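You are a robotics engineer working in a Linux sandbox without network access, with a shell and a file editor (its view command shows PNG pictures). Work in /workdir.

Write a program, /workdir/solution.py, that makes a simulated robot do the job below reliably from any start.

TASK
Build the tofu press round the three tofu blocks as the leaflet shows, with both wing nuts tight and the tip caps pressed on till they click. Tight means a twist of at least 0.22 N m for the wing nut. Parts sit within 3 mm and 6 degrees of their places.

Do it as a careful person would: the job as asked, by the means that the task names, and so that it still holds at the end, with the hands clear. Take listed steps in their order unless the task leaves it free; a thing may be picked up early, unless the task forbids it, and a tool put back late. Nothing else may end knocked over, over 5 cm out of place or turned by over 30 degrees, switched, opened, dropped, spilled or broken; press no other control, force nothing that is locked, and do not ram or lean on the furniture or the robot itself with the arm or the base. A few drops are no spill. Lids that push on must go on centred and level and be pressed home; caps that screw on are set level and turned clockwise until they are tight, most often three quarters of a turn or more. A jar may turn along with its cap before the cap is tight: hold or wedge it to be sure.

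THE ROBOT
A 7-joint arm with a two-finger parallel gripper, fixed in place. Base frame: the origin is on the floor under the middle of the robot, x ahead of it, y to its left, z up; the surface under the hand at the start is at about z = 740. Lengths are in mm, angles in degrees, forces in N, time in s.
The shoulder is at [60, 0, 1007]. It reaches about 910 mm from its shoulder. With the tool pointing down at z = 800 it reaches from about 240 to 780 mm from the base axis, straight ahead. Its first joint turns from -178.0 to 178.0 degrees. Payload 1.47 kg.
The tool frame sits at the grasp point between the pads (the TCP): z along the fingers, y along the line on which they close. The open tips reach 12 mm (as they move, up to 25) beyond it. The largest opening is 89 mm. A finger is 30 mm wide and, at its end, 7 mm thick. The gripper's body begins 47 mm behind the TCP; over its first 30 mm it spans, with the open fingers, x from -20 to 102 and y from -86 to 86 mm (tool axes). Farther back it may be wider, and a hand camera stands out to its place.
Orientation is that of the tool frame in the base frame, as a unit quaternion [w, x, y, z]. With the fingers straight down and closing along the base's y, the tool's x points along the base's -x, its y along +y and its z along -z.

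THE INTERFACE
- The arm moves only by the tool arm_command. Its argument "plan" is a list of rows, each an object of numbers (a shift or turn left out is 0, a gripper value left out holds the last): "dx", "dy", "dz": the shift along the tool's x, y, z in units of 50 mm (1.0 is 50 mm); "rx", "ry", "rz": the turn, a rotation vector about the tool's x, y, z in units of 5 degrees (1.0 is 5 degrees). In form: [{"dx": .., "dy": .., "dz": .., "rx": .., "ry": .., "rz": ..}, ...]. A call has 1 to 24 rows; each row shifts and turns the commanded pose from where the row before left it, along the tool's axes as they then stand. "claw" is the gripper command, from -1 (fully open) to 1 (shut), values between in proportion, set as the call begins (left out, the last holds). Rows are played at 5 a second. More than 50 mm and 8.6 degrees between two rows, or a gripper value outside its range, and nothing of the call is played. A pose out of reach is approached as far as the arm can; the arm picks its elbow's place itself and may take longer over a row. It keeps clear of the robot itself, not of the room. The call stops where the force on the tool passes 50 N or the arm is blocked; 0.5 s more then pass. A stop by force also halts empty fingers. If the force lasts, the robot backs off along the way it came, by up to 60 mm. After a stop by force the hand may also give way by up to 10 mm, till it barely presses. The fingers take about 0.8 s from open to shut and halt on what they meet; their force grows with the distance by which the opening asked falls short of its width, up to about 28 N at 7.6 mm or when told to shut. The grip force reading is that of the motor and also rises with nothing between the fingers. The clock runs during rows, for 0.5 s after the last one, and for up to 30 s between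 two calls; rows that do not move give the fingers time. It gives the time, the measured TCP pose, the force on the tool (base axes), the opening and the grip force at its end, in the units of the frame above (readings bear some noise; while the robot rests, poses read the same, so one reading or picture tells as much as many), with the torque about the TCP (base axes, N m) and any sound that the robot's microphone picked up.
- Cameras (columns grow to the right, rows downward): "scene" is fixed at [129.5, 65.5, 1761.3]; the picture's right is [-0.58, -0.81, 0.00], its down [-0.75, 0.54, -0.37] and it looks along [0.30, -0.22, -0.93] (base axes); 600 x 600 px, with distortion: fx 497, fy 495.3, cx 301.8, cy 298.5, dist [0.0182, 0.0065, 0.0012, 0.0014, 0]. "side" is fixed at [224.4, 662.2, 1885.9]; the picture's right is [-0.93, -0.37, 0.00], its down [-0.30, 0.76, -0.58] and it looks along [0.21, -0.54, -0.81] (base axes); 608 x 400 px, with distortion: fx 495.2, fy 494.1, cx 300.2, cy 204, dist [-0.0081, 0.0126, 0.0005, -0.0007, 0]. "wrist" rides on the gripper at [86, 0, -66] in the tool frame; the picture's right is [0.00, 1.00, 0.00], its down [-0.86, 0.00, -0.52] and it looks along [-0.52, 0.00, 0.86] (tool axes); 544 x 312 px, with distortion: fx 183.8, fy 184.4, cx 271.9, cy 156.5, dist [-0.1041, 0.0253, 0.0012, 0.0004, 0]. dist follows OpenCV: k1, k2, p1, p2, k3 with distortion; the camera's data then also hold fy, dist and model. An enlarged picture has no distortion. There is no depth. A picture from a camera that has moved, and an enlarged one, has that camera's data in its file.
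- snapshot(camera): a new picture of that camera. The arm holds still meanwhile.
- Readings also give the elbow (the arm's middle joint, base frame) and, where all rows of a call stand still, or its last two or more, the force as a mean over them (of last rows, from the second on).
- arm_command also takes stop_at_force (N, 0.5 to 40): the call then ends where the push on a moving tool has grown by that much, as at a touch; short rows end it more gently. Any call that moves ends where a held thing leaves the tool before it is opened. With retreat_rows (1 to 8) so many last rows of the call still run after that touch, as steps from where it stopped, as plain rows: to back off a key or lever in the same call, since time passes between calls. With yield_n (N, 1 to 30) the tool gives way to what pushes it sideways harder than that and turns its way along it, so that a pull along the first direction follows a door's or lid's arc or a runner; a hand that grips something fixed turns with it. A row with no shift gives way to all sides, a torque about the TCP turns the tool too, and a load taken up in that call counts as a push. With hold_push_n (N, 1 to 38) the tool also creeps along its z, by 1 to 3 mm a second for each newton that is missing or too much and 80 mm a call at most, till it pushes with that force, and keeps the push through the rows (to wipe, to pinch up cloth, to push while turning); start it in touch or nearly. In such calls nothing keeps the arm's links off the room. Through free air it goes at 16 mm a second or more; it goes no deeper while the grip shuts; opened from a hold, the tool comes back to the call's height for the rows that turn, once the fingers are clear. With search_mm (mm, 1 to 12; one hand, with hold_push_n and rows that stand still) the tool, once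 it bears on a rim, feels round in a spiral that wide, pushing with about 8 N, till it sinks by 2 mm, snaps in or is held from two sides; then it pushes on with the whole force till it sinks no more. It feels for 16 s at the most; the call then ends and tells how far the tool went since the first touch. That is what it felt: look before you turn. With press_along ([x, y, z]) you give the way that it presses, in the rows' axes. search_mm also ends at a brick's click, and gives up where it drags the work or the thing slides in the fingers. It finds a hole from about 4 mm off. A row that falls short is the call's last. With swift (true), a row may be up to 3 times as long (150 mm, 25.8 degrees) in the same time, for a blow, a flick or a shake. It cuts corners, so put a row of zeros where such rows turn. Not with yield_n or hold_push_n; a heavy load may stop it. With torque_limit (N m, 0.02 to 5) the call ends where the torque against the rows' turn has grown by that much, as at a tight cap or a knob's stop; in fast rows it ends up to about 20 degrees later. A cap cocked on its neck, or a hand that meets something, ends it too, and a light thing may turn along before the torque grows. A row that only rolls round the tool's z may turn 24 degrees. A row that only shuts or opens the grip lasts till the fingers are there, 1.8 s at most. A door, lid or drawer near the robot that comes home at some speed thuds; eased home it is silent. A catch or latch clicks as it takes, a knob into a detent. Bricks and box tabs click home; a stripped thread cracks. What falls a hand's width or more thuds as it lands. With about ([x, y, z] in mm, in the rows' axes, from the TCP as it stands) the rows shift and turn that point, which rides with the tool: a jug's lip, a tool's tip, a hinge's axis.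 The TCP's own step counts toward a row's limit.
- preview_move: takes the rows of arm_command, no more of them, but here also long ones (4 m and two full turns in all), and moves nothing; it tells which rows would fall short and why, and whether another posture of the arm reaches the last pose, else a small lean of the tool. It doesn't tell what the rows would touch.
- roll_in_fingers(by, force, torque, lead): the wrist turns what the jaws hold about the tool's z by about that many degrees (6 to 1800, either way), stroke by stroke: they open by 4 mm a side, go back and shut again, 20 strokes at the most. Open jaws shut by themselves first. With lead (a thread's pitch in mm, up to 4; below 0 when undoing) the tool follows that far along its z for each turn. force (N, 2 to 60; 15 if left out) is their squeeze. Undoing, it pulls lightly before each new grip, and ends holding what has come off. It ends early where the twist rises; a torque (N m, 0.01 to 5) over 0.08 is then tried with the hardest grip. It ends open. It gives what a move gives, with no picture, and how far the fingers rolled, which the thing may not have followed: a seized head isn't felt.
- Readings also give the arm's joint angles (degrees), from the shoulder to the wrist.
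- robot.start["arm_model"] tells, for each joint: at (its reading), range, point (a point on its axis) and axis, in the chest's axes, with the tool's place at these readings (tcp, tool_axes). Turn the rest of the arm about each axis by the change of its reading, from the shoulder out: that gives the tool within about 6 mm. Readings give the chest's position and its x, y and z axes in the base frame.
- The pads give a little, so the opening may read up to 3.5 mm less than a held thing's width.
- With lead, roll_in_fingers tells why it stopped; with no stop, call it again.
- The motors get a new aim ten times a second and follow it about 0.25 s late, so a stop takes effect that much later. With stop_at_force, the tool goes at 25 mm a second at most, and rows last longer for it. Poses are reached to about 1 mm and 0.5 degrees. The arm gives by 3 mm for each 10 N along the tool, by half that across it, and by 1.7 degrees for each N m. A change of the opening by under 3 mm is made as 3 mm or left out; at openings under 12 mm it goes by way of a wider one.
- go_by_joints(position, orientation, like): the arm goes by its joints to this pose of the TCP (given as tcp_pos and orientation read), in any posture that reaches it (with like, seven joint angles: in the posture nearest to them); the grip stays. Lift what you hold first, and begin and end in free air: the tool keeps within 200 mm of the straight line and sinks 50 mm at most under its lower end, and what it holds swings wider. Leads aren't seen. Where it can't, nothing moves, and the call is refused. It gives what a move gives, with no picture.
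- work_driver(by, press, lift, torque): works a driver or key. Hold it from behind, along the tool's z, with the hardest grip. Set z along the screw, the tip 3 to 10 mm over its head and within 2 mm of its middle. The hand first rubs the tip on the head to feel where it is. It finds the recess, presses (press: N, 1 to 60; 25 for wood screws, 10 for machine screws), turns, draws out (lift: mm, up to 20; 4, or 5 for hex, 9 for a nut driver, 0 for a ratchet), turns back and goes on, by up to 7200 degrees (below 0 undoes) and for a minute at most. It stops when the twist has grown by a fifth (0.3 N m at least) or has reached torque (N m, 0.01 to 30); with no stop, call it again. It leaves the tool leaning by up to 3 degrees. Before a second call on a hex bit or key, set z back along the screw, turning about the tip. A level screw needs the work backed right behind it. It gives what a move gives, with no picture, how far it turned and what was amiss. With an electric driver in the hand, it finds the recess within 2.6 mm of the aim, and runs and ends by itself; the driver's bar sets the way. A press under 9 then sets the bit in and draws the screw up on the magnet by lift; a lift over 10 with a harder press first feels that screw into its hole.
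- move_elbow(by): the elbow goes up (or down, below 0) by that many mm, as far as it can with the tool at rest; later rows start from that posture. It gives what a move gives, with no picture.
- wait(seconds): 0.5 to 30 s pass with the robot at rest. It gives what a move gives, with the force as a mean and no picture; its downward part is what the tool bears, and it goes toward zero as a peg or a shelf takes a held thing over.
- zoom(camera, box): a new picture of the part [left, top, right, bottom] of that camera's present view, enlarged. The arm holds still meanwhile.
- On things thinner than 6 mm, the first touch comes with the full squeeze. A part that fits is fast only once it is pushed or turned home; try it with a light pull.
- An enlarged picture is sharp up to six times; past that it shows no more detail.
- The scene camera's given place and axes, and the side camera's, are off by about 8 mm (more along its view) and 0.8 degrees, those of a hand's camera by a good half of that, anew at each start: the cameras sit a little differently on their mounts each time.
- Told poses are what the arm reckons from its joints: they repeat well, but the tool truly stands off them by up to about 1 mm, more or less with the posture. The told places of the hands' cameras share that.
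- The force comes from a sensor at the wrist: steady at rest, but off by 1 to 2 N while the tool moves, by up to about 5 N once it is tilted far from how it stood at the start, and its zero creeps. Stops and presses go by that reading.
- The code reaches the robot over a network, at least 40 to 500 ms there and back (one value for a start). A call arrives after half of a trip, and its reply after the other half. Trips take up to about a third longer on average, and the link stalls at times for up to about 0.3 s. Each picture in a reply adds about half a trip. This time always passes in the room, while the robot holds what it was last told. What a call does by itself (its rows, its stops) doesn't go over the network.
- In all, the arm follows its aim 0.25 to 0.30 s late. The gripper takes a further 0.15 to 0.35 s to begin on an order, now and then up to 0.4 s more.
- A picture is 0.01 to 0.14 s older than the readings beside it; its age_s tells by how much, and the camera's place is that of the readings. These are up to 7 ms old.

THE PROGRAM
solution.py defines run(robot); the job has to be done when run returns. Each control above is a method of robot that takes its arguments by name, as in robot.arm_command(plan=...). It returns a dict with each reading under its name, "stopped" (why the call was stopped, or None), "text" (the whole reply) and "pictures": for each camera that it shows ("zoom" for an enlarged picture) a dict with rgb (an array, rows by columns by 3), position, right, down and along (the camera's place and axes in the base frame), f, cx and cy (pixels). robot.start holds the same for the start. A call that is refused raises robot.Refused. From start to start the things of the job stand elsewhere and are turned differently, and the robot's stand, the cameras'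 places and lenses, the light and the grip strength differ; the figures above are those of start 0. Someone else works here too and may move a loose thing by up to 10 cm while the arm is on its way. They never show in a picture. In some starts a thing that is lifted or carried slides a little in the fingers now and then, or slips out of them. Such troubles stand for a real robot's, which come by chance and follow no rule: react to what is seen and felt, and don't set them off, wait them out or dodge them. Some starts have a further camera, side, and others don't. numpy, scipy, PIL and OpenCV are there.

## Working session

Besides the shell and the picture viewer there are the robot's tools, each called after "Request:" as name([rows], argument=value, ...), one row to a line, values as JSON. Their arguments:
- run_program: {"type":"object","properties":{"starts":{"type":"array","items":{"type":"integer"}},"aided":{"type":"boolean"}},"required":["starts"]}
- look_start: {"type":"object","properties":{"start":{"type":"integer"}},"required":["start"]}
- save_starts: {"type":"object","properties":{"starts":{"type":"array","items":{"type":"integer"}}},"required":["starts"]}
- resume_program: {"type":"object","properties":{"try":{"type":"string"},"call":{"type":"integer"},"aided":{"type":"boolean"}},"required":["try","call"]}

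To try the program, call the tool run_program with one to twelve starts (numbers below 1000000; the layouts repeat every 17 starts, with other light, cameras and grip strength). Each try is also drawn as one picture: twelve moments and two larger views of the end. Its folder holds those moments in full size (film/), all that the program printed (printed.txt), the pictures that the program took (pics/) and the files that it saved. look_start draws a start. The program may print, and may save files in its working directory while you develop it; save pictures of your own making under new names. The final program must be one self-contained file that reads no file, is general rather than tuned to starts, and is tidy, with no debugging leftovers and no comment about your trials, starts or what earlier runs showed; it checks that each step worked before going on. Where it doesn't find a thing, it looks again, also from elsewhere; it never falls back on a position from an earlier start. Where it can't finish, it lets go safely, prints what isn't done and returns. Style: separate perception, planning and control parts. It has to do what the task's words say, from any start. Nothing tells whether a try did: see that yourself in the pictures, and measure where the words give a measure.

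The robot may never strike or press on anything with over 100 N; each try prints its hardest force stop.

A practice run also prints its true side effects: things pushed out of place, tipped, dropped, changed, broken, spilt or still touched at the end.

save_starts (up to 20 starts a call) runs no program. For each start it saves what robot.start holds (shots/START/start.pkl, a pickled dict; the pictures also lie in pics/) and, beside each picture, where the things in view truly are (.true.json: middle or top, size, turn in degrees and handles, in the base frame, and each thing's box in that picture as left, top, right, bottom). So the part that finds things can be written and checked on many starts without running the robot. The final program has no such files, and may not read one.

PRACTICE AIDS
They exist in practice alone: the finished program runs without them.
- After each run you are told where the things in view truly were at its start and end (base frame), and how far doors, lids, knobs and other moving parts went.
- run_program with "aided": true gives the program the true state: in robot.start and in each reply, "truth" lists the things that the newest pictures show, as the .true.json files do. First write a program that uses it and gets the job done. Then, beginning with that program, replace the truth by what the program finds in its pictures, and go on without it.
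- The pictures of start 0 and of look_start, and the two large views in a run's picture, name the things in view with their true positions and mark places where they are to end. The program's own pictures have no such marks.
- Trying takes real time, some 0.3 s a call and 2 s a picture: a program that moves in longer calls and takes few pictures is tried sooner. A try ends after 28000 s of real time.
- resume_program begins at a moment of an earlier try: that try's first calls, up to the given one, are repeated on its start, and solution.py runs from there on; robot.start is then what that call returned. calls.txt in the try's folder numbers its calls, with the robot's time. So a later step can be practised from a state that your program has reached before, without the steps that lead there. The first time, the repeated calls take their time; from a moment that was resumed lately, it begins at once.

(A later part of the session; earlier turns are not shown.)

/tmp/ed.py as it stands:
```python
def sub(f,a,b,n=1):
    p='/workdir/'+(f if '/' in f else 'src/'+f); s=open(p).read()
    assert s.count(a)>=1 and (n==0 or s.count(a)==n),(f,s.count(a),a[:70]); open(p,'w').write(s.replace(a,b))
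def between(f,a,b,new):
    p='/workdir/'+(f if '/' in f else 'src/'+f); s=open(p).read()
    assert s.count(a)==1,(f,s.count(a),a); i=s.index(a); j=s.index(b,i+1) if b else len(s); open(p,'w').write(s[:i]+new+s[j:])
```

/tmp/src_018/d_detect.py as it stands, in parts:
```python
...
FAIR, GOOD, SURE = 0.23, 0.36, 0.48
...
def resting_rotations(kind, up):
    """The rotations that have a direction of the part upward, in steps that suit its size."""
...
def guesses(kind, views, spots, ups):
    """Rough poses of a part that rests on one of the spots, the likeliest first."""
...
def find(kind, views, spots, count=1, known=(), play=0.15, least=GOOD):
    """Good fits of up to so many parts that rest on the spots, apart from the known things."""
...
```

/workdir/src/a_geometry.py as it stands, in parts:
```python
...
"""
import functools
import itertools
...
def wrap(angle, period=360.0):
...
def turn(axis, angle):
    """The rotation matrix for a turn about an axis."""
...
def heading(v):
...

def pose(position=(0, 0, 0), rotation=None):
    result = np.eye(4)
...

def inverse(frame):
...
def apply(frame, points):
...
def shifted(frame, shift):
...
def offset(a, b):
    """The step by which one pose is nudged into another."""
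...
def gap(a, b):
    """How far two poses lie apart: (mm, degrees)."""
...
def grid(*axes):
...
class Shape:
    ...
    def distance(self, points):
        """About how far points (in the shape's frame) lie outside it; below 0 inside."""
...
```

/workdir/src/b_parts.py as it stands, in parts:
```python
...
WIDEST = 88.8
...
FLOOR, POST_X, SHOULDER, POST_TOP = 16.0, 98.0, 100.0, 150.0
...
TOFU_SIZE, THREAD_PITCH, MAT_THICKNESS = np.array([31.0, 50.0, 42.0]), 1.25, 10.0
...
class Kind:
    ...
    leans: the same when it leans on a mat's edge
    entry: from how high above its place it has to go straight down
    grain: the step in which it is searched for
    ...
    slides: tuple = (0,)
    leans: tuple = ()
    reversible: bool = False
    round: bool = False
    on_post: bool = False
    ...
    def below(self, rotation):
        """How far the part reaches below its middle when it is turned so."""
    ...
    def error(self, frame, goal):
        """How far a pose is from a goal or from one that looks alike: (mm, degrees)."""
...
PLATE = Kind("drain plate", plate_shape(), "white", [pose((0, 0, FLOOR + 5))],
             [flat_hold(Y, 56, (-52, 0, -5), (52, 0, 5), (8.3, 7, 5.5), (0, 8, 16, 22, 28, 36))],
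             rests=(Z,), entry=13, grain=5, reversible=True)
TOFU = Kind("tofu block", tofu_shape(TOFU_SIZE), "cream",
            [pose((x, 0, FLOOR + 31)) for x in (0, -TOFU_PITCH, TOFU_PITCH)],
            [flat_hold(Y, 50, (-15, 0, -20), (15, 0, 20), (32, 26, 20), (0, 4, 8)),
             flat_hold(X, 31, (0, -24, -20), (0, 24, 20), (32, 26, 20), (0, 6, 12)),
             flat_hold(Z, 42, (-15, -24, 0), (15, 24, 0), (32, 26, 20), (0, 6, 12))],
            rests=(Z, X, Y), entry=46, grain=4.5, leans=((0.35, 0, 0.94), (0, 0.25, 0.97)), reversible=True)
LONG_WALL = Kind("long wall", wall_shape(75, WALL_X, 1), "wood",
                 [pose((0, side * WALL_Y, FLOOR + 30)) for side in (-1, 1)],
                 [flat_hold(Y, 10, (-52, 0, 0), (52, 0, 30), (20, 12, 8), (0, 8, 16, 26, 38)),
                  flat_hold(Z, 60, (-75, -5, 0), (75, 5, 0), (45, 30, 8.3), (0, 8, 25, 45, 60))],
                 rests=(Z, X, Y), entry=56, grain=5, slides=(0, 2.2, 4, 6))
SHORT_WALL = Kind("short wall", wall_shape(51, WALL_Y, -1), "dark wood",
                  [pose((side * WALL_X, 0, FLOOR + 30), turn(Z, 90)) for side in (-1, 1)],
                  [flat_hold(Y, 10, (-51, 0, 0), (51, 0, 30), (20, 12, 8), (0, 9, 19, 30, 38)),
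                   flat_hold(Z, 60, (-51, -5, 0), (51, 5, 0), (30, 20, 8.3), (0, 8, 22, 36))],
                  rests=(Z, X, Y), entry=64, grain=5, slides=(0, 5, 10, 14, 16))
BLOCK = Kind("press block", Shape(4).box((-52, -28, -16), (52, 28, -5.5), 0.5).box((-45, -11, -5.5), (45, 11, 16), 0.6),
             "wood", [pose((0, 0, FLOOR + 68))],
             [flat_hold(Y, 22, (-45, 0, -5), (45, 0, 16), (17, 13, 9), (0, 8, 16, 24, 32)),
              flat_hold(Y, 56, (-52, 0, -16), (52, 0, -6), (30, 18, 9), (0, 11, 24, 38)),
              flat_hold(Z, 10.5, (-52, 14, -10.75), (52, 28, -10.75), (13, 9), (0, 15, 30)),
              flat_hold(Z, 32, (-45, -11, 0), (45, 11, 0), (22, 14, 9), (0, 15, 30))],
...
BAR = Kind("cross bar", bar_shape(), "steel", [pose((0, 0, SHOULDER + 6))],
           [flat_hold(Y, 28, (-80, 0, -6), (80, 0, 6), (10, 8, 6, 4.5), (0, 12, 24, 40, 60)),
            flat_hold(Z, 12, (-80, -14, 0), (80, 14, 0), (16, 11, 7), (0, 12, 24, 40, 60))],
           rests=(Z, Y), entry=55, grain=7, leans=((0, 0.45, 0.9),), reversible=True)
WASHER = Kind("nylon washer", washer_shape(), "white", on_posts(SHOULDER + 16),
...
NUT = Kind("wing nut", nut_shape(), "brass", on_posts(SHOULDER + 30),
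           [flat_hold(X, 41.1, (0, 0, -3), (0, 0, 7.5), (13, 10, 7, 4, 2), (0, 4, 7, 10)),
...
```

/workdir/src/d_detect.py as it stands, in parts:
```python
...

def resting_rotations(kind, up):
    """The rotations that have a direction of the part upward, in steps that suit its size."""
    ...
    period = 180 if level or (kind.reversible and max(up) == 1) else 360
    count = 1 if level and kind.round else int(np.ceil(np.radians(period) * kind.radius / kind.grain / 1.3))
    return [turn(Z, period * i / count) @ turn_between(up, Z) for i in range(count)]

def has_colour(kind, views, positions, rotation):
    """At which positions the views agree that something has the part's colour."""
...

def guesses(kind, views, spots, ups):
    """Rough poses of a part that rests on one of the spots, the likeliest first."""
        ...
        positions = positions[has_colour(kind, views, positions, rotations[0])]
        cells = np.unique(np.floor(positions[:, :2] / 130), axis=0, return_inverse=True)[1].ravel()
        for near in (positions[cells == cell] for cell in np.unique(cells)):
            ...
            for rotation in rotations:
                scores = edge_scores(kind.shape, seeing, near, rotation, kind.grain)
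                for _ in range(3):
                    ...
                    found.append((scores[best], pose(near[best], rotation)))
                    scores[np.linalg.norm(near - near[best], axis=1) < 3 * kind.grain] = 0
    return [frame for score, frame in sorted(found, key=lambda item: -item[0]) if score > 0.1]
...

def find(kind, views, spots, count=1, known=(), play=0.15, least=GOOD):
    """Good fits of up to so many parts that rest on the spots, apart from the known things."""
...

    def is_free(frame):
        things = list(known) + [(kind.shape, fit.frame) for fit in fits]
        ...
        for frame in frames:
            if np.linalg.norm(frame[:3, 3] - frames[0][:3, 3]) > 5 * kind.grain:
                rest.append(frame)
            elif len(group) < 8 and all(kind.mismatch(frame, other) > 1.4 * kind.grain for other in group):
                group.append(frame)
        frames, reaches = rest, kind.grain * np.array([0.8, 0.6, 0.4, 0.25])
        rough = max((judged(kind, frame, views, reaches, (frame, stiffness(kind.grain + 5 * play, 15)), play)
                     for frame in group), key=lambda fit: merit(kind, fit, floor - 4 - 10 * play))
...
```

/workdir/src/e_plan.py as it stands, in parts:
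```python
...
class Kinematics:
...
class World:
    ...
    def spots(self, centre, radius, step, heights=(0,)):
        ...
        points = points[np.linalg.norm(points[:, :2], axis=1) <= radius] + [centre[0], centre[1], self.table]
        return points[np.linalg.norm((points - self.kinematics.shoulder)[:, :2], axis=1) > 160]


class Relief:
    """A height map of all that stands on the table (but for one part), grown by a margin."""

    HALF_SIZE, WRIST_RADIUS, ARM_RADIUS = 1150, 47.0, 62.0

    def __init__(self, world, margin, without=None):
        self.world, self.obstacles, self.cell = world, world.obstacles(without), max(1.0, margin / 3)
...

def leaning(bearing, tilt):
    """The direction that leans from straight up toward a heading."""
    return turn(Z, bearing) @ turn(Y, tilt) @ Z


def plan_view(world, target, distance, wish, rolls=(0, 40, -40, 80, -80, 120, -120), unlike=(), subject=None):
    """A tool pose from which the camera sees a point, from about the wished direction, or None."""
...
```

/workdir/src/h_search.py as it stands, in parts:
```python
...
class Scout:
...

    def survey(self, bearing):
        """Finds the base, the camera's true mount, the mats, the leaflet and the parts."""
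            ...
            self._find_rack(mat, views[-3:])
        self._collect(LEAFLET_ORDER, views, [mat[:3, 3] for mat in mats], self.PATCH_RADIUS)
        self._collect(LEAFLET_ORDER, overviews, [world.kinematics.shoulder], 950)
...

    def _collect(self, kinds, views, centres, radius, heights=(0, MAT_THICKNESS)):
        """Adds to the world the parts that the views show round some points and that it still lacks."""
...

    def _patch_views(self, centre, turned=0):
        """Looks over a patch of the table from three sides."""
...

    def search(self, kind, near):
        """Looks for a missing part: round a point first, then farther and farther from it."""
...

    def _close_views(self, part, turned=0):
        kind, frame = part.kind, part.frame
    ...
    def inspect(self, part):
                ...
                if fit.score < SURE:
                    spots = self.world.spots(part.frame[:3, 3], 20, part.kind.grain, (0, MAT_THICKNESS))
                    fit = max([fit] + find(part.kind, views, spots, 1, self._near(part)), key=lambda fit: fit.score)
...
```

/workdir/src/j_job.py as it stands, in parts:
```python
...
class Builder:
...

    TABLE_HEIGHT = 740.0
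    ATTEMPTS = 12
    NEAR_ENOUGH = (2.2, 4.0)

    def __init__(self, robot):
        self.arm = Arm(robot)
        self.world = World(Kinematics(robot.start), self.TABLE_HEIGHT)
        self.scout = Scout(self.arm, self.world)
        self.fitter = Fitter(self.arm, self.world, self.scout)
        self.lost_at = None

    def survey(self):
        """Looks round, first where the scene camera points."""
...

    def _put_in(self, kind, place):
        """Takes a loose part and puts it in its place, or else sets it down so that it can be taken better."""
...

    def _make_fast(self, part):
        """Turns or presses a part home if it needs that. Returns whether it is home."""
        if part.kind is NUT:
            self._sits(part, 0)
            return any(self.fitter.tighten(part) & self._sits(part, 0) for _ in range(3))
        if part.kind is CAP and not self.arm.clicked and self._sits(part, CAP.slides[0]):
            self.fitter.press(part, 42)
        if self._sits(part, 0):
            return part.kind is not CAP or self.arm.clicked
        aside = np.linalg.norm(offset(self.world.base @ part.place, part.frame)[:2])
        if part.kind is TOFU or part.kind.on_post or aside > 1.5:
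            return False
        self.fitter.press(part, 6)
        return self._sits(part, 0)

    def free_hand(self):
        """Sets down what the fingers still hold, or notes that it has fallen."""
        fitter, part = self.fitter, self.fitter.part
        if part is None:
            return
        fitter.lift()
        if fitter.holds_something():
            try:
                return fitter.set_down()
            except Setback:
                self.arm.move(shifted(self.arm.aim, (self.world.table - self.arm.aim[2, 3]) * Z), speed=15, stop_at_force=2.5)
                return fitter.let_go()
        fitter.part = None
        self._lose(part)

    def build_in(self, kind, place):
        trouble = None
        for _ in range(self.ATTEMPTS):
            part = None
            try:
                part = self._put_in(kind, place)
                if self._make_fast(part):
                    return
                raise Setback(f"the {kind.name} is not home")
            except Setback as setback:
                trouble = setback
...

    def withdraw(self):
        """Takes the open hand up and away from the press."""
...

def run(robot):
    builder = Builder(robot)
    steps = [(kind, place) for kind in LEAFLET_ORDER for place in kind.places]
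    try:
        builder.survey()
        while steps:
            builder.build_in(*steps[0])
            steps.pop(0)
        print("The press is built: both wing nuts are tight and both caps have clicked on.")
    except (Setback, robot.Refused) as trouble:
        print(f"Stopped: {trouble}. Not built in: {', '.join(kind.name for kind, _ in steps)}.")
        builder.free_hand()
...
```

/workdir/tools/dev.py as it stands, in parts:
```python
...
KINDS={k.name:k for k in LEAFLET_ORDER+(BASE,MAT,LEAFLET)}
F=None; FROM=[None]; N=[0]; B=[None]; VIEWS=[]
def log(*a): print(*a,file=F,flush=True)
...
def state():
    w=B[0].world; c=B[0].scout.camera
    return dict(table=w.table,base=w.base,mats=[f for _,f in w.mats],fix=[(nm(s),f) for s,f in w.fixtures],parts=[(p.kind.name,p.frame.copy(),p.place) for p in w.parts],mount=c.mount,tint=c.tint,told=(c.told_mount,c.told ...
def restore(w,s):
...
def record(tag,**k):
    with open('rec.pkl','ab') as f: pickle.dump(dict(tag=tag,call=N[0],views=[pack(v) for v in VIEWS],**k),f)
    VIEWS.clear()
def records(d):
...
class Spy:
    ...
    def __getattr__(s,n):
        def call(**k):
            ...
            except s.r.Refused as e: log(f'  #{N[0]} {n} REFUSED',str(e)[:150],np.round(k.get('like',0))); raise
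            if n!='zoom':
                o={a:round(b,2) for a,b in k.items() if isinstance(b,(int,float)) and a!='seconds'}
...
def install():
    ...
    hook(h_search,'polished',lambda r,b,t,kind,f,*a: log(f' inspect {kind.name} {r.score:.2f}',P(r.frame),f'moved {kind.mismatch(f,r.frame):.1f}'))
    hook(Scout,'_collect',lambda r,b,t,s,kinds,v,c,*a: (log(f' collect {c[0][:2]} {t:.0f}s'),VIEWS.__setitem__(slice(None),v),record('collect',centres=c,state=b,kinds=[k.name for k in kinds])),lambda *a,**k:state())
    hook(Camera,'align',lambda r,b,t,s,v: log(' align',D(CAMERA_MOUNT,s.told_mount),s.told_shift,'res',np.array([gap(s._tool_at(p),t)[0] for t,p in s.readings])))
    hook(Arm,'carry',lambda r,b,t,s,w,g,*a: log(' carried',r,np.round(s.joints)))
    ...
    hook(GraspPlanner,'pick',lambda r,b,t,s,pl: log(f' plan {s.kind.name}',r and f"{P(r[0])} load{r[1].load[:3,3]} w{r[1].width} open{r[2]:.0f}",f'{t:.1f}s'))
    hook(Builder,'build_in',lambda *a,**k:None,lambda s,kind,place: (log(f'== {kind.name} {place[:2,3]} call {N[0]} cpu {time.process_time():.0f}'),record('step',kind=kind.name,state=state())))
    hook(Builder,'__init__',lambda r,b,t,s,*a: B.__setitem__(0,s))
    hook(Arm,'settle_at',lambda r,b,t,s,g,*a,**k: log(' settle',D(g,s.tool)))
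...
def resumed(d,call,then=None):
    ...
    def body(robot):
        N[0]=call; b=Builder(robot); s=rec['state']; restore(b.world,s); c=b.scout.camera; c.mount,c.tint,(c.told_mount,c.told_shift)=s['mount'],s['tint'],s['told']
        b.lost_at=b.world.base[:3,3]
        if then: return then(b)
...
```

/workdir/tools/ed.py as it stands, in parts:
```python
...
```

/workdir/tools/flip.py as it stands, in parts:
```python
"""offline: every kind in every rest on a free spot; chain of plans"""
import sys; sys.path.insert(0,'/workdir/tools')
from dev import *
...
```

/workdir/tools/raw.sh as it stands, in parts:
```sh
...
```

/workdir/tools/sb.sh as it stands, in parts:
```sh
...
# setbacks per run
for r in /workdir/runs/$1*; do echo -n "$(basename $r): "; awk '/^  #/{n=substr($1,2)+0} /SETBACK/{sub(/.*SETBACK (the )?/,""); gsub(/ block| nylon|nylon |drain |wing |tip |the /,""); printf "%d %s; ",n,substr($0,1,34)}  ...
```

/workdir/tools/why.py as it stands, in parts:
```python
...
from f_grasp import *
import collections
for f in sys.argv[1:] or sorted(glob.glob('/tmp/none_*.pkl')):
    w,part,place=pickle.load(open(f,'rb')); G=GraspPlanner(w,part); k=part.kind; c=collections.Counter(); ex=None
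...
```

```bash
cd /workdir && cat > /tmp/e7.py <<'E'
import sys; sys.path.insert(0,'/workdir/tools')
from ed import *
sub('d_detect.py','def resting_rotations(kind, up):','def resting_rotations(kind, up, grain):')
sub('d_detect.py','kind.radius / kind.grain / 1.3','kind.radius / grain / 1.3')
sub('d_detect.py','def has_colour(','''def all_ups(kind):
    """Directions in a part that are spread over all sides, without those that are alike."""
    ups = list(kind.rests)
    for tilt, bearing in grid(range(0, 181, 5), range(0, 180, 180 if kind.round else 5)):
        up = leaning(bearing, tilt)
        if (kind.ups(up) @ np.transpose(ups)).max() < np.cos(np.radians(12)):
            ups.append(up)
    return ups


def has_colour(''')
between('e_plan.py','def leaning(','def plan_view','')
sub('a_geometry.py','def pose(position','''def leaning(bearing, tilt):
    """The direction that leans from straight up toward a heading."""
    return turn(Z, bearing) @ turn(Y, tilt) @ Z


def pose(position''')
between('d_detect.py','def guesses(','        cells = np.unique(','''def guesses(kind, views, spots, ups, grain):
    """Rough poses of a part that rests on one of the spots, the likeliest first."""
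    found, coloured = [], {}
    for up in ups:
        rotations = resting_rotations(kind, up, grain)
        height = kind.below(rotations[0])
        if round(height / 3) not in coloured:
            coloured[round(height / 3)] = spots[has_colour(kind, views, spots + height * Z, rotations[0])]
        positions = coloured[round(height / 3)] + height * Z
''')
sub('d_detect.py','near, rotation, kind.grain)','near, rotation, grain)')
sub('d_detect.py','axis=1) < 3 * kind.grain]','axis=1) < 3 * grain]')
between('d_detect.py','def find(','    def is_free','''def find(kind, views, spots, count=1, known=(), play=0.15, least=GOOD, ups=None, grain=None):
    """Good fits of up to so many parts that rest on the spots, apart from the known things."""
    ups, grain = ups or kind.rests + kind.leans, grain or kind.grain
    frames, fits, floor = guesses(kind, views, spots, ups, grain)[:900], [], spots[:, 2].min()

''')
sub('d_detect.py','> 5 * kind.grain:','> 5 * grain:')
sub('d_detect.py','1.4 * kind.grain','1.4 * grain')
sub('d_detect.py','rest, kind.grain * np','rest, grain * np')
sub('d_detect.py','stiffness(kind.grain + 5','stiffness(grain + 5')
between('h_search.py','    def _collect(','    def _patch_views','''    def _collect(self, views, centres, radius):
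        """Adds to the world the parts that the views show round some points and that it still lacks."""
        world = self.world
        for kind in sorted(LEAFLET_ORDER, key=lambda kind: -kind.radius):
            if views and world.missing(kind):
                spots = np.vstack([world.spots(centre, radius, kind.grain, kind.levels) for centre in centres])
                for fit in find(kind, views, spots, world.missing(kind), world.things() + world.fixtures[:1]):
                    world.parts.append(Part(kind, world.rested(kind, fit.frame)))

''')
sub('h_search.py','self._collect(LEAFLET_ORDER, ','self._collect(',2)
sub('b_parts.py','    leans: tuple = ()\n','    leans: tuple = ()\n    levels: tuple = (0, MAT_THICKNESS)\n')
sub('b_parts.py',"    entry: from how","    levels: the heights above the table on which it usually lies\n    entry: from how")
sub('b_parts.py','leans=((0, 0.45, 0.9),), reversible','leans=((0, 0.45, 0.9),), levels=(0, 10, 18), reversible')
between('h_search.py','    def search(','    def _close_views','''    def _sightings(self, kind, centre, thorough):
        """Fits of a part round a point: lying as usual and then, if thorough, at any height and turned in any way."""
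        world, views = self.world, self._patch_views(centre)
        known = world.things() + world.fixtures[:1]
        if views:
            yield from find(kind, views, world.spots(centre, self.PATCH_RADIUS, kind.grain, kind.levels), 1, known)
        if views and thorough:
            views += self._patch_views(centre, 45)
            for view in views:
                view.screens += world.things()
            coarse = max(kind.grain, kind.radius / 7)
            for ups, grain, radius in ((None, kind.grain, 200), (all_ups(kind), coarse, 150)):
                yield from find(kind, views, world.perches(centre, radius, grain, kind.radius), 2, known, least=FAIR, ups=ups, grain=grain)

    def search(self, kind, near):
        """Looks for a missing part: round a point first, then on the press, then farther and farther away."""
        world, base = self.world, self.world.base[:3, 3]
        patches = [patch for patch in self._table(260, radius=800) if abs(wrap(self._bearing(patch) - self._bearing(base))) < 85]
        patches.sort(key=lambda patch: np.linalg.norm(patch - near))
        for centre, thorough in [(near, True), (base, True)] + [(patch, False) for patch in patches]:
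            for fit in self._sightings(kind, centre, thorough):
                part = Part(kind, fit.frame)
                if self.inspect(part):
                    return world.parts.append(part)
        raise Setback(f"the {kind.name} was not found")

''')
sub('h_search.py','spots = self.world.spots(part.frame[:3, 3], 20, part.kind.grain, (0, MAT_THICKNESS))','spots = self.world.spots(part.frame[:3, 3], 20, part.kind.grain, part.kind.levels)')
sub('e_plan.py','''axis=1) > 160]

''','''axis=1) > 160]

    def perches(self, centre, radius, step, reach):
        """The spots on the table and the mats, and those higher up that have something within reach to lie on."""
        points = self.spots(centre, radius, step, [0, *np.arange(MAT_THICKNESS, SHOULDER + 20, step)])
        away = np.min([shape.distance(apply(inverse(frame), points)) for shape, frame in self.things() + self.fixtures], 0)
        return points[(away > -step) & ((away < max(step, reach / 2)) | (points[:, 2] < self.table + MAT_THICKNESS + 1))]

''')
between('j_job.py','    TABLE_HEIGHT = 740.0','    def survey(','''    TABLE_HEIGHT = 740.0
    ATTEMPTS = 14
    NEAR, NEAR_ENOUGH = (2.2, 4.0), (2.7, 5.0)

    def __init__(self, robot):
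        self.arm = Arm(robot)
        self.world = World(Kinematics(robot.start), self.TABLE_HEIGHT)
        self.scout = Scout(self.arm, self.world)
        self.fitter = Fitter(self.arm, self.world, self.scout)
        self.lost_at, self.tofu_checked = None, False

''')
between('j_job.py','    def _put_in(','    def _make_fast','''    def _put_in(self, part, place):
        """Takes a loose part and puts it in its place, or else sets it down so that it can be taken better."""
        world, fitter, kind = self.world, self.fitter, part.kind
        views = self.scout.inspect(part)
        if not views:
            self._lose(part)
            raise Setback(f"the {kind.name} has moved")
        if any(self._is_at(part, place, height, self.NEAR) for height in ((0, 2, 4) if kind is NUT else (0,))):
            part.place = place
            return
        plan = GraspPlanner(world, part).pick(place)
        if plan is None:
            raise Setback(f"the {kind.name} is out of the hand's reach")
        fitter.pick(part, views, plan)
        frame = GraspPlanner(world, part, margin=0).insertion(fitter.grasp, place)
        if frame is None:
            fitter.set_down()
            raise Setback(f"the {kind.name} needs another grip")
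        self.arm.sounds = ""
        fitter.insert(frame, place)

    def _is_at(self, part, place, height, limits):
        return bool(np.less(part.kind.error(part.frame, shifted(self.world.base @ place, height * Z)), limits).all())

    def _sits(self, part, height=0, limits=NEAR):
        """Whether a part is seen at its place, or by the given height above it."""
        frame = self.scout.examine(part)
        if frame is None:
            return False
        part.frame = frame
        return self._is_at(part, part.place, height, limits)

''')
between('j_job.py','    def _make_fast','    def free_hand','''    def _make_fast(self, part):
        """Turns or presses a part home if it needs that. Returns whether it is home."""
        kind, fitter = part.kind, self.fitter
        if kind is NUT:
            return self._sits(part, 5, (7, 8)) and fitter.tighten(part) and self._sits(part)
        if kind is CAP:
            if not self.arm.clicked and self._sits(part, CAP.slides[0]):
                fitter.press(part, 42)
            return self._sits(part) and self.arm.clicked
        if self._sits(part):
            return True
        shift = offset(self.world.base @ part.place, part.frame)
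        if kind is TOFU or kind.on_post or shift[2] < 1 or np.linalg.norm(shift[:2]) > 1.5:
            return False
        fitter.press(part, 6)
        return self._sits(part)

    def _build_in(self, kind, place):
        world = self.world
        part = min(world.loose(kind), key=lambda part: (not world.over_base(part.frame), gap(part.frame, world.column[1])[0]))
        try:
            self._put_in(part, place)
            if not self._make_fast(part):
                raise Setback(f"the {kind.name} is not home")
        except Setback:
            part.place = None
            self.tofu_checked &= gap(part.frame, world.base)[0] > 220
            raise

    def _check_tofu(self):
        """Looks at the tofu blocks once more before the walls shut them in."""
        for part in self.world.parts:
            if part.kind is TOFU and not self._sits(part, limits=self.NEAR_ENOUGH):
                part.place = None
        self.tofu_checked = not self.world.loose(TOFU)

    def open_places(self):
        """The kinds and places that still lack a part, in the leaflet's order."""
        return [(kind, place) for kind in LEAFLET_ORDER for place in kind.places
                if not any(part.place is place for part in self.world.parts)]

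    def build(self):
        world, setbacks = self.world, collections.Counter()
        while self.open_places():
            kind, place = self.open_places()[0]
            if world.missing(kind):
                self.scout.search(kind, self.lost_at)
            elif kind is LONG_WALL and not (self.tofu_checked or any(world.over_base(part.frame) for part in world.loose(kind))):
                self._check_tofu()
            else:
                try:
                    self._build_in(kind, place)
                except Setback:
                    setbacks[id(place)] += 1
                    if setbacks[id(place)] == self.ATTEMPTS:
                        raise
                    self.free_hand()

''')
between('j_job.py','    def build_in(','    def withdraw','')
between('j_job.py','def run(robot):',None,'''def run(robot):
    builder = Builder(robot)
    try:
        builder.survey()
        builder.build()
        print("The press is built: both wing nuts are tight and both caps have clicked on.")
    except (Setback, robot.Refused) as trouble:
        print(f"Stopped: {trouble}. Not built in: {', '.join(kind.name for kind, _ in builder.open_places())}.")
        builder.free_hand()
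    builder.withdraw()
''')
sub('a_geometry.py','import functools','import collections\nimport functools')
# dev
between('tools/dev.py',"    hook(Scout,'_collect'","    hook(Camera,'align'","""    hook(Scout,'_collect',lambda r,b,t,s,v,c,*a: (log(f' collect {t:.0f}s'),VIEWS.__setitem__(slice(None),v),record('collect',centres=c,state=b)),lambda *a,**k:state())
    hook(Scout,'_patch_views',lambda r,b,t,s,c,*a: B[0].lost_at is not None and record('patch',centre=c,state=state()))
""")
between('tools/dev.py',"    hook(Builder,'build_in'","    hook(Builder,'__init__'","""    hook(Builder,'_build_in',lambda *a,**k:None,lambda s,kind,place: (log(f'== {kind.name} {place[:2,3]}'),record('step',kind=kind.name,state=state())))
    hook(Scout,'search',lambda *a,**k:None,lambda s,kind,near: (log(f'== search {kind.name} {near}'),record('step',kind=kind.name,state=state())))
""")
sub('tools/dev.py',"told=(c.told_mount,c.told_shift))","told=(c.told_mount,c.told_shift),lost=B[0].lost_at,checked=B[0].tofu_checked,tried=list(w.grasps_tried))")
between('tools/dev.py',"        b.lost_at=b.world.base",None,'''        b.lost_at,b.tofu_checked,b.world.grasps_tried=s.get('lost',b.world.base[:3,3]),s.get('checked',True),s.get('tried',[])
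        if then: return then(b)
        b.build()
    return body
def dropper(seed,names=None,share=(0.05,1),every=True):
    """Practice only: opens the fingers once per place during the carry to the press."""
    rng=np.random.default_rng(seed); done=set(); carry=Arm.carry
    def dropping(s,world,goal,part,load):
        kind,place=B[0].open_places()[0]; key=id(place) if every else kind.name
        if key in done or not world.over_base(goal@load) or (names and kind.name[:2] not in names): return carry(s,world,goal,part,load)
        done.add(key); pl=WayPlanner(world,s.opening,part,load); path=pl.low_path(s.joints,s._way(pl,goal))
        n=max(1,int(round(rng.uniform(*share)*len(path)))); w=s.opening
        if n>3: s.move(*path[:n-3],speed=150,spin=40,settle=0)
        s.move(*path[max(n-3,0):n],speed=150,spin=40,claw=1-2*(w+8)/WIDEST); s.grip(w-4 if kind is TOFU else 0)
        log(' DROP',kind.name,n,len(path),np.round(apply(inverse(world.base)@s.tool,load[:3,3]))); return False
    Arm.carry=dropping
def keep_going(b):
    """Practice only: where a place fails, skip it."""
    skip=set(); op=b.open_places; b.open_places=lambda:[s for s in op() if id(s[1]) not in skip]
    while b.open_places():
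        try: b.build()
        except Setback as e:
            k,p=b.open_places()[0]; log(' SETBACK FAILED',k.name); print('FAILED',k.name,N[0],e); b.free_hand()
            skip|={id(p) for p in k.places}
            if k in (PLATE,TOFU,LONG_WALL,SHORT_WALL,BLOCK,BAR) and any(b.world.over_base(q.frame) for q in b.world.loose(k)): return
def full(robot):
    b=Builder(robot); b.survey(); keep_going(b)
''')
E
python /tmp/e7.py; cat > solution.py <<'E'
import sys,os; sys.path.insert(0,'/workdir/tools')
import dev
def run(robot):
    dev.dropper(int(os.getcwd().split('start')[-1]),every=False); dev.main(robot,dev.full)
E
python - <<'E'
import sys; sys.path.insert(0,'/workdir/tools')
from flip import *
w=world('021_start110',NUT)
for k in LEAFLET_ORDER:
    t=time.time(); u=all_ups(k); g=max(k.grain,k.radius/7); print(k.name,len(u),sum(len(resting_rotations(k,x,g)) for x in u),len(w.perches(w.base[:3,3],200,k.grain,k.radius)),round(time.time()-t,1),end='; ')
import resource; print(resource.getrusage(0).ru_maxrss/1e3)
E
sed -i 's/\/SETBACK\/{sub/\/DROP\/{printf "DROP%s%s,%s,%s ",substr($2,1,2),$(NF-2),$(NF-1),$NF} \/SETBACK\/{sub/' tools/sb.sh
```

```text
drain plate 51 1717 47911 1.2; tofu block 51 1683 46105 1.1; long wall 104 3519 61491 1.2; short wall 104 3519 47942 0.9; press block 105 3536 29254 0.8; cross bar 51 1700 30953 0.5; nylon washer 7 139 121473 6.3; wing nut 104 3502 99750 2.5; tip cap 13 244 115700 5.2; 2901.06
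```

```bash
cd /workdir && cat > /tmp/e8.py <<'E'
import sys; sys.path.insert(0,'/workdir/tools')
from ed import *
between('e_plan.py','        points = self.spots(centre, radius, step, [0, *np','\n\nclass Relief','''        layers = [self.spots(centre, radius, step, (0, MAT_THICKNESS))]
        for height in np.arange(MAT_THICKNESS + step, SHOULDER + 20, step):
            points = self.spots(centre, radius, step, [height])
            away = np.min([shape.distance(apply(inverse(frame), points)) for shape, frame in self.things() + self.fixtures], 0)
            layers.append(points[(away > -step) & (away < max(step, reach / 2))])
        return np.vstack(layers)
''')
E
python /tmp/e8.py; python - <<'E'
import sys; sys.path.insert(0,'/workdir/tools')
from flip import *
w=world('021_start110',NUT)
r=next(r for r in records('runs/021_start110') if r['tag']=='calib'); views=[unpack(v) for v in r['views'][:6]]
for v in views: v.screens+=w.things()
import resource
for k in (CAP,):
    t=time.time(); s=w.perches(w.base[:3,3],200,k.grain,k.radius); print(len(s),time.time()-t,resource.getrusage(0).ru_maxrss/1e3)
    has_colour(k,views,s,np.eye(3)); print(time.time()-t,resource.getrusage(0).ru_maxrss/1e3)
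E
```

```text
121383 3.3131940364837646 188.096
8.314300537109375 450.208
```

```bash
cd /workdir && python - <<'E'
import sys; sys.path.insert(0,'/workdir/tools')
from ed import *
sub('tools/dev.py',"            if n!='zoom':","            for t in (l.get('truth') or []) if n=='zoom' else []:\n                if isinstance(t,dict) and 'centre' in t: TRUTH.add((t['name'],tuple(t['centre'])))\n            if n!='zoom':")
sub('tools/dev.py',"VIEWS=[]","VIEWS=[]; TRUTH=set()")
sub('tools/dev.py',"views=[pack(v) for v in VIEWS],**k),f)\n    VIEWS.clear()","views=[pack(v) for v in VIEWS],truth=set(TRUTH),**k),f)\n    VIEWS.clear(); TRUTH.clear()")
E
cat solution.py; rm -rf runs/01[1-7]_*/pics
```

```text
import sys,os; sys.path.insert(0,'/workdir/tools')
import dev
def run(robot):
    dev.dropper(int(os.getcwd().split('start')[-1]),every=False); dev.main(robot,dev.full)
```

Request:
run_program(starts=[114,115,116,117,118], aided=true)

```text
start 114: the program ran to its end; ended at 3438 s after 1902 calls; force stops 0; side effects: none; picture: runs/023_start114/film.png
truly, at the start (base frame, mm): tofu press base middle [470.0, -41.0, 815.0], turned -178.0 degrees; drain plate middle [488.0, -255.0, 755.0], turned -90.0 degrees; tofu block middle [691.0, -253.0, 761.0], turned 71.0 degrees; tofu block middle [760.0, -347.0, 761.0], turned 63.0 degrees; tofu block middle [663.0, -344.0, 761.0], turned 143.0 degrees; long wall middle [517.0, 224.0, 780.0], turned -83.0 degrees; short wall middle [398.0, 209.0, 780.0], turned -83.0 degrees; long wall middle [577.0, 232.0, 780.0], turned -83.0 degrees; short wall middle [458.0, 217.0, 780.0], turned -83.0 degrees; press block middle [488.0, -378.0, 766.0], turned 0.0 degrees; cross bar middle [327.0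, 240.0, 764.0], turned 91.0 degrees; nylon washer middle [392.0, -207.0, 754.0], turned 6.0 degrees; nylon washer middle [400.0, -300.0, 754.0], turned -5.0 degrees; wing nut middle [465.0, -450.0, 749.0], turned 176.0 degrees; tip cap middle [368.0, -400.0, 758.0], turned -124.0 degrees; wing nut middle [334.0, -246.0, 760.0], turned 151.0 degrees
truly, at the end (base frame, mm): tofu press base middle [470.0, -41.0, 815.0], turned -178.0 degrees; drain plate middle [470.0, -40.0, 761.0], turned 2.0 degrees; tofu block middle [470.0, -41.0, 787.0], turned 2.0 degrees; tofu block middle [503.0, -40.0, 787.0], turned -178.0 degrees; tofu block middle [437.0, -42.0, 787.0], turned -178.0 degrees; long wall middle [471.0, -75.0, 786.0], turned -179.0 degrees; short wall middle [415.0, 53.0, 757.0], turned -176.0 degrees; long wall middle [469.0, -6.0, 786.0], turned -178.0 degrees; short wall middle [453.0, 227.0, 780.0], turned -83.0 degrees; press block middle [471.0, -41.0, 824.0], turned 2.0 degrees; cross bar middle [469.0, -41.0, 846.0], turned 2.0 degrees; nylon washer middle [372.0, -44.0, 856.0], turned 151.0 degrees; nylon washer middle [568.0, -38.0, 856.0], turned 27.0 degrees; wing nut middle [568.0, -38.0, 870.0], turned -128.0 degrees; tip cap middle [568.0, -38.0, 890.0], turned 12.0 degrees; wing nut middle [372.0, -43.0, 870.0], turned -114.0 degrees
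FAILED short wall 972 the short wall is out of the hand's reach
real 3179 cpu 334 calls 1902

start 115: the program ran to its end; ended at 2502 s after 1586 calls; force stops 0; side effects: none; picture: runs/023_start115/film.png
truly, at the start (base frame, mm): tofu press base middle [393.0, 432.0, 815.0], turned 40.0 degrees; drain plate middle [559.0, 275.0, 755.0], turned -43.0 degrees; tofu block middle [686.0, 366.0, 765.0], turned -109.0 degrees; tofu block middle [795.0, 258.0, 765.0], turned 64.0 degrees; tofu block middle [719.0, 278.0, 771.0], turned 165.0 degrees; long wall middle [209.0, 654.0, 780.0], turned -48.0 degrees; short wall middle [121.0, 573.0, 780.0], turned -48.0 degrees; long wall middle [254.0, 694.0, 780.0], turned -48.0 degrees; short wall middle [165.0, 613.0, 780.0], turned -48.0 degrees; press block middle [683.0, 132.0, 764.0], turned 56.0 degrees; cross bar middle [48.0, 494.0, 751.0], turned 132.0 degrees; nylon washer middle [520.0, 39.0, 751.0], turned 43.0 degrees; nylon washer middle [558.0, 183.0, 754.0], turned 52.0 degrees; wing nut middle [590.0, 71.0, 760.0], turned -132.0 degrees; tip cap middle [432.0, 206.0, 758.0], turned -178.0 degrees; wing nut middle [410.0, 122.0, 749.0], turned -43.0 degrees
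truly, at the end (base frame, mm): tofu press base middle [393.0, 432.0, 815.0], turned 40.0 degrees; drain plate middle [393.0, 432.0, 761.0], turned 40.0 degrees; tofu block middle [367.0, 411.0, 787.0], turned -140.0 degrees; tofu block middle [418.0, 453.0, 787.0], turned -140.0 degrees; tofu block middle [393.0, 432.0, 787.0], turned -140.0 degrees; long wall middle [415.0, 406.0, 786.0], turned -140.0 degrees; short wall middle [348.0, 395.0, 786.0], turned 130.0 degrees; long wall middle [371.0, 458.0, 786.0], turned -140.0 degrees; short wall middle [437.0, 470.0, 786.0], turned -50.0 degrees; press block middle [393.0, 433.0, 824.0], turned 40.0 degrees; cross bar middle [393.0, 433.0, 846.0], turned 40.0 degrees; nylon washer middle [318.0, 369.0, 856.0], turned -139.0 degrees; nylon washer middle [467.0, 496.0, 856.0], turned 86.0 degrees; wing nut middle [468.0, 496.0, 870.0], turned -45.0 degrees; tip cap middle [318.0, 369.0, 890.0], turned -102.0 degrees; wing nut middle [318.0, 369.0, 870.0], turned -43.0 degrees
real 2122 cpu 254 calls 1586

start 116: the program ran to its end; ended at 5089 s after 4002 calls; force stops 0; side effects: none; picture: runs/023_start116/film.png
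truly, at the start (base frame, mm): tofu press base middle [410.0, 260.0, 815.0], turned 39.0 degrees; drain plate middle [596.0, 165.0, 755.0], turned -45.0 degrees; tofu block middle [707.0, 298.0, 755.0], turned -164.0 degrees; tofu block middle [769.0, 230.0, 755.0], turned -154.0 degrees; tofu block middle [833.0, 86.0, 755.0], turned -15.0 degrees; long wall middle [271.0, 565.0, 780.0], turned -30.0 degrees; short wall middle [211.0, 461.0, 780.0], turned -30.0 degrees; long wall middle [301.0, 617.0, 780.0], turned -30.0 degrees; short wall middle [241.0, 513.0, 780.0], turned -30.0 degrees; press block middle [683.0, 78.0, 766.0], turned 45.0 degrees; cross bar middle [181.0, 409.0, 764.0], turned -30.0 degrees; nylon washer middle [533.0, 89.0, 754.0], turned 172.0 degrees; nylon washer middle [459.0, 111.0, 754.0], turned 137.0 degrees; wing nut middle [721.0, 20.0, 754.0], turned 141.0 degrees; tip cap middle [575.0, 60.0, 758.0], turned -81.0 degrees; wing nut middle [646.0, 6.0, 760.0], turned 135.0 degrees
truly, at the end (base frame, mm): tofu press base middle [413.0, 258.0, 815.0], turned 37.0 degrees; drain plate middle [413.0, 258.0, 761.0], turned -143.0 degrees; tofu block middle [413.0, 258.0, 787.0], turned 38.0 degrees; tofu block middle [387.0, 238.0, 787.0], turned -142.0 degrees; tofu block middle [439.0, 279.0, 787.0], turned 37.0 degrees; long wall middle [435.0, 229.0, 787.0], turned -143.0 degrees; short wall middle [357.0, 231.0, 813.0], turned 131.0 degrees; long wall middle [390.0, 285.0, 792.0], turned -141.0 degrees; short wall middle [243.0, 516.0, 780.0], turned -30.0 degrees; press block middle [413.0, 258.0, 824.0], turned 38.0 degrees; cross bar middle [565.0, 9.0, 767.0], turned 180.0 degrees; nylon washer middle [533.0, 89.0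, 754.0], turned 172.0 degrees; nylon washer middle [336.0, 198.0, 844.0], turned -35.0 degrees; wing nut middle [721.0, 19.0, 754.0], turned 141.0 degrees; tip cap middle [491.0, 317.0, 890.0], turned -82.0 degrees; wing nut middle [649.0, 8.0, 760.0], turned 136.0 degrees
FAILED short wall 1076 the short wall was not found
FAILED cross bar 2662 the cross bar does not go in
FAILED nylon washer 3445 the fingers missed the nylon washer
FAILED wing nut 3798 the wing nut was not found
real 4931 cpu 952 calls 4002

start 117: the program ran to its end; ended at 3485 s after 2085 calls; force stops 0; side effects: none; picture: runs/023_start117/film.png
truly, at the start (base frame, mm): tofu press base middle [485.0, -48.0, 815.0], turned 165.0 degrees; drain plate middle [327.0, -465.0, 751.0], turned 96.0 degrees; tofu block middle [597.0, -226.0, 761.0], turned -12.0 degrees; tofu block middle [585.0, -310.0, 767.0], turned -108.0 degrees; tofu block middle [488.0, -469.0, 761.0], turned -3.0 degrees; long wall middle [480.0, 269.0, 780.0], turned -97.0 degrees; short wall middle [361.0, 284.0, 780.0], turned -97.0 degrees; long wall middle [540.0, 262.0, 780.0], turned -97.0 degrees; short wall middle [420.0, 277.0, 780.0], turned -97.0 degrees; press block middle [414.0, -295.0, 766.0], turned 96.0 degrees; cross bar middle [301.0, 292.0, 764.0], turned -97.0 degrees; nylon washer middle [238.0, -280.0, 751.0], turned 111.0 degrees; nylon washer middle [418.0, -382.0, 754.0], turned 22.0 degrees; wing nut middle [335.0, -330.0, 760.0], turned 79.0 degrees; tip cap middle [317.0, -207.0, 758.0], turned 101.0 degrees; wing nut middle [436.0, -465.0, 750.0], turned 169.0 degrees
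truly, at the end (base frame, mm): tofu press base middle [486.0, -48.0, 815.0], turned 165.0 degrees; drain plate middle [485.0, -48.0, 761.0], turned 165.0 degrees; tofu block middle [486.0, -52.0, 787.0], turned -15.0 degrees; tofu block middle [517.0, -56.0, 787.0], turned -14.0 degrees; tofu block middle [454.0, -39.0, 787.0], turned -15.0 degrees; long wall middle [494.0, -15.0, 786.0], turned 165.0 degrees; short wall middle [542.0, -64.0, 786.0], turned -105.0 degrees; long wall middle [477.0, -81.0, 786.0], turned 165.0 degrees; short wall middle [429.0, -33.0, 786.0], turned -105.0 degrees; press block middle [485.0, -48.0, 824.0], turned 165.0 degrees; cross bar middle [485.0, -47.0, 846.0], turned 165.0 degrees; nylon washer middle [580.0, -74.0, 856.0], turned -173.0 degrees; nylon washer middle [392.0, -22.0, 856.0], turned 74.0 degrees; wing nut middle [580.0, -74.0, 870.0], turned 59.0 degrees; tip cap middle [391.0, -22.0, 890.0], turned 157.0 degrees; wing nut middle [391.0, -22.0, 870.0], turned -108.0 degrees
real 3185 cpu 248 calls 2085

start 118: the program ran to its end; ended at 4094 s after 2924 calls; force stops 0; side effects: none; picture: runs/023_start118/film.png
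truly, at the start (base frame, mm): tofu press base middle [381.0, 430.0, 815.0], turned -170.0 degrees; drain plate middle [596.0, 306.0, 755.0], turned -45.0 degrees; tofu block middle [772.0, 450.0, 761.0], turned -41.0 degrees; tofu block middle [631.0, 376.0, 771.0], turned 33.0 degrees; tofu block middle [745.0, 298.0, 771.0], turned 55.0 degrees; long wall middle [241.0, 750.0, 780.0], turned -36.0 degrees; short wall middle [170.0, 653.0, 780.0], turned -36.0 degrees; long wall middle [276.0, 798.0, 780.0], turned -36.0 degrees; short wall middle [206.0, 701.0, 780.0], turned -36.0 degrees; press block middle [649.0, 71.0, 762.0], turned 39.0 degrees; cross bar middle [135.0, 604.0, 764.0], turned -36.0 degrees; nylon washer middle [651.0, 194.0, 754.0], turned 79.0 degrees; nylon washer middle [492.0, 238.0, 754.0], turned 9.0 degrees; wing nut middle [585.0, 119.0, 760.0], turned -82.0 degrees; tip cap middle [704.0, 182.0, 758.0], turned 39.0 degrees; wing nut middle [620.0, 217.0, 760.0], turned -137.0 degrees
truly, at the end (base frame, mm): tofu press base middle [381.0, 430.0, 815.0], turned -170.0 degrees; drain plate middle [380.0, 430.0, 761.0], turned 10.0 degrees; tofu block middle [414.0, 436.0, 787.0], turned -170.0 degrees; tofu block middle [381.0, 430.0, 787.0], turned 10.0 degrees; tofu block middle [348.0, 424.0, 787.0], turned 10.0 degrees; long wall middle [387.0, 396.0, 786.0], turned -170.0 degrees; short wall middle [324.0, 420.0, 786.0], turned -80.0 degrees; long wall middle [375.0, 464.0, 786.0], turned -170.0 degrees; short wall middle [438.0, 440.0, 786.0], turned -80.0 degrees; press block middle [381.0, 430.0, 824.0], turned 10.0 degrees; cross bar middle [153.0, 610.0, 764.0], turned -33.0 degrees; nylon washer middle [651.0,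 194.0, 754.0], turned 79.0 degrees; nylon washer middle [285.0, 413.0, 844.0], turned 40.0 degrees; wing nut middle [477.0, 447.0, 870.0], turned 132.0 degrees; tip cap middle [372.0, 370.0, 764.0], turned 12.0 degrees; wing nut middle [284.0, 413.0, 870.0], turned -20.0 degrees
FAILED cross bar 1436 the fingers missed the cross bar
FAILED nylon washer 2163 the nylon washer is not home
FAILED tip cap 2924 the tip cap was not found
real 3382 cpu 458 calls 2924
```

```bash
cd /workdir && cat > tools/sb.py <<'E'
import sys,re,glob
AB=[('needs another grip','stage'),('has slipped','slip'),('has moved','moved'),('fingers missed the','miss'),("is out of the hand's reach",'reach'),('has slid in the fingers','slid'),('does not go in','stuck'),('is not home','nothome'),('was not found','lost'),('there is no clear way','noway'),('arm fell short','short'),('there is no room to set down the','noroom')]
NM={'drain plate':'P','tofu block':'T','long wall':'L','short wall':'S','press block':'B','cross bar':'X','nylon washer':'W','wing nut':'N','tip cap':'C'}
for d in sorted(glob.glob(f'/workdir/runs/{sys.argv[1]}*')):
    n=0; ev=[]; kind=None; shown=None; drop=False
    for l in open(d+'/log.txt'):
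        t=None
        if l.startswith('  #'):
            n=int(l[3:].split()[0])
            if 'crack' in l: t='CRACK'
            elif 'STOP' in l and not re.search('changed by as much|torque grew|left the tool',l): t='STOP'
            elif 'REFUSED' in l: t='refused'
        elif l.startswith('== '): kind=next(v for k,v in NM.items() if k in l)
        elif l.startswith(' DROP'): t='DROP'+','.join(re.findall(r'-?\d+',l.split('[')[1])); drop=True
        elif l.startswith(' SETBACK'):
            t=next((b for a,b in AB if a in l),l[9:40].strip())
            if 'base' in l: t='base'+t
            if t=='slip' and drop: t=None; drop=False
        elif 'Traceback' in l: t='CRASH'
        if t:
            if kind!=shown: ev.append([f'|{kind}',0,'']); shown=kind
            if ev and ev[-1][0]==t: ev[-1][1]+=1
            else: ev.append([t,1,n])
    print(d.split('/')[-1].replace('start',''),' '.join(f'{t}{"@" if c else ""}{n}'+(f'x{c}' if c>1 else '') for t,c,n in ev)[:int(sys.argv[2]) if len(sys.argv)>2 else 700])
E
python tools/sb.py 023
```

```text
023_114 |P DROP1,-0,89@104 |T DROP212,-205,96@222 stage@379 |L DROP53,103,105@479 stage@580x2 moved@618x3 stage@712x2 |S DROP-33,57,125@849 reach@899x13 FAILED short wall@971 |B DROP37,-120,90@995 |X DROP-26,129,98@1082 |W DROP-79,-120,78@1200 |N DROP-105,-106,84@1322 stuck@1565 refused@1570 |C DROP-85,-24,162@1724 stage@1777
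023_115 |P DROP8,-21,89@104 |T DROP97,-114,135@220 stage@336x2 |L DROP32,114,108@514 stage@613 refused@635 stage@646 |S DROP-56,18,126@750 |B DROP27,-417,59@886 |X DROP-220,272,48@975 refused@978x2 |W DROP-71,-103,92@1064 |N DROP-167,-212,46@1189 |C DROP-103,-155,38@1447
023_116 |P DROP83,-176,80@104 |T stage@203 DROP3,-45,96@232 stage@364x2 |L DROP2,-34,124@552 |S DROP-59,-0,120@730 refused@896 short@900 refused@929x2 lost@1072 FAILED short wall@1072 |B DROP79,-133,90@1097 slip@1140 |X DROP-18,122,159@1228 basemoved@1352 stuck@1457x10 nothome@2557 stuck@2659 FAILED cross bar@2659 |W DROP-55,-129,79@2691 nothome@2773x12 miss@3445 FAILED nylon washer@3445 |N moved@3453 refused@3707 short@3710 refused@3723x2 lost@3794 FAILED wing nut@3794 |C DROP-31,-88,121@3818 stage@3872
023_117 |P DROP-2,-0,78@106 |T DROP-160,141,96@279 stage@340 slid@511 |L DROP10,-132,105@624 slid@718 |S DROP101,-232,119@870 slip@913 |B DROP-21,105,113@1067 |X DROP178,-241,45@1152 |W DROP-37,118,61@1239 |N DROP-30,213,41@1366 nothome@1465 slip@1545 nothome@1623x4 |C DROP54,176,39@1790 stuck@1915 short@1993 stage@2019
023_118 |P DROP2,3,57@104 |T DROP2,0,95@224 miss@285 slid@402 stage@498 slid@566 |L stage@677 DROP133,-117,105@699 miss@801x6 |S DROP-119,220,105@947 moved@979 miss@1019x2 refused@1055 stage@1065 |B DROP124,-141,57@1177 |X miss@1254x14 FAILED cross bar@1436 |W DROP76,-209,43@1457 nothome@1532x13 FAILED nylon washer@2162 |N DROP3,-70,135@2182 stage@2233x5 |C DROP-57,-6,167@2574 refused@2731x2 short@2754 refused@2851x2 short@2915 refused@2916 short@2918 lost@2920 FAILED tip cap@2920
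```

```bash
cd /workdir && tools/raw.sh 023_start118 1243 1254 | grep -v wai | cut -c1-105;  tools/raw.sh 023_start118 1260 1300 | grep "plan\|STOP\|claw: 1.0" | cut -c1-105; echo; tools/raw.sh 023_start118 790 870 | grep "plan\|STOP\|claw: 1.0\|inspect" | cut -c1-105 | head -12
```

```text
 #1245 go_ t1670 [55.4,519.0,932.6] F[0.9,-0.2,0.1] T0.06 w88.7 g0.0 
 inspect cross bar 0.11 (135.2 600.9 759.1 y-36.6 t14.2) moved 34.9
 find cross bar (141.5 588.4 758.4 y-32.9 t71.8)0.50 0s
 plan cross bar (146.4 595.6 784.8 y147.1 t18.2v) load[ 0. -0. 27.7] w12 open26 1.6s
 #1248 arm1 {claw: 0.41} t1676 [54.3,519.5,932.5] F[0.8,-0.0,0.2] T0.05 w25.5 g0.1 
 #1249 go_ t1680 [149.8,601.4,803.9] F[0.3,-0.3,0.3] T0.0 w25.5 g0.1 
 glance d[-0. 0.07 0.1] r[0. 0.02 0. ]
 #1252 arm3 {sf: 4} t1682 [149.4,599.9,799.8] F[0.5,-0.2,0.5] T0.0 w25.5 g0.1 STOP row 3: F
 #1253 arm1 {claw: 0.41} t1683 [149.3,599.7,799.8] F[0.5,-0.2,0.6] T0.0 w25.5 g0.0 
 #1254 arm3 t1684 [149.8,601.0,804.8] F[0.4,-0.4,0.3] T-0.02 w25.5 g0.0 
 SETBACK the fingers missed the cross bar
== cross bar [0. 0.]
 plan cross bar (157.5 588.2 784.7 y147.1 t17.7v) load[12. -0. 27.7] w12 open26 0.0s
 #1266 arm3 {sf: 4} t1700 [160.0,592.5,799.9] F[0.1,-0.7,1.2] T-0.02 w26.1 g0.1 STOP row 3: F
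 plan cross bar (127.3 607.8 785.1 y147.1 t17.5v) load[-24. -0. 27.7] w12 open26 0.0s
 #1280 arm3 {sf: 4} t1719 [129.5,611.1,799.6] F[0.3,-0.4,0.8] T-0.02 w25.5 g0.0 STOP row 3: F
 plan cross bar (137.0 601.6 785.2 y147.1 t17.5v) load[-12. -0. 27.7] w12 open26 0.0s
 #1294 arm3 {sf: 4} t1737 [140.1,605.6,799.7] F[0.1,-0.4,1.0] T-0.01 w25.5 g0.1 STOP row 3: F

 inspect long wall 0.66 (275.6 799.0 779.9 y143.9 t0.0) moved 0.6
 plan long wall (280.7 785.9 821.9 y146.1 t25.5v) load[ 8. -0. 44.4] w10 open26 0.4s
 #799 arm1 {claw: 1.0} t1077 [280.6,785.1,822.8] F[-0.2,-1.6,0.6] T0.0 w13.6 g24.9 
 inspect long wall 0.70 (276.2 800.0 779.4 y145.1 t0.0) moved 2.9
 plan long wall (303.0 772.0 820.9 y145.1 t25.0v) load[38. -0. 42.6] w10 open31 0.1s
 #815 arm1 {claw: 1.0} t1099 [302.0,770.6,820.7] F[-0.1,-1.5,0.3] T0.04 w13.9 g24.3 
 inspect long wall 0.68 (276.0 799.8 779.9 y145.3 t0.0) moved 0.6
 plan long wall (314.6 766.0 822.3 y150.6 t24.8v) load[38. -0. 55.1] w10 open30 0.1s
 #831 arm1 {claw: 1.0} t1121 [313.9,764.9,822.3] F[-0.2,-1.6,0.3] T-0.06 w13.3 g24.5 
 inspect long wall 0.69 (276.0 800.3 780.0 y145.8 t0.0) moved 1.1
 plan long wall (271.6 794.2 822.8 y150.1 t26.8v) load[-8. -0. 43.7] w10 open25 0.2s
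 #847 arm1 {claw: 1.0} t1144 [270.1,793.5,823.9] F[-0.2,-0.6,0.5] T-0.28 w13.3 g24.6 
```

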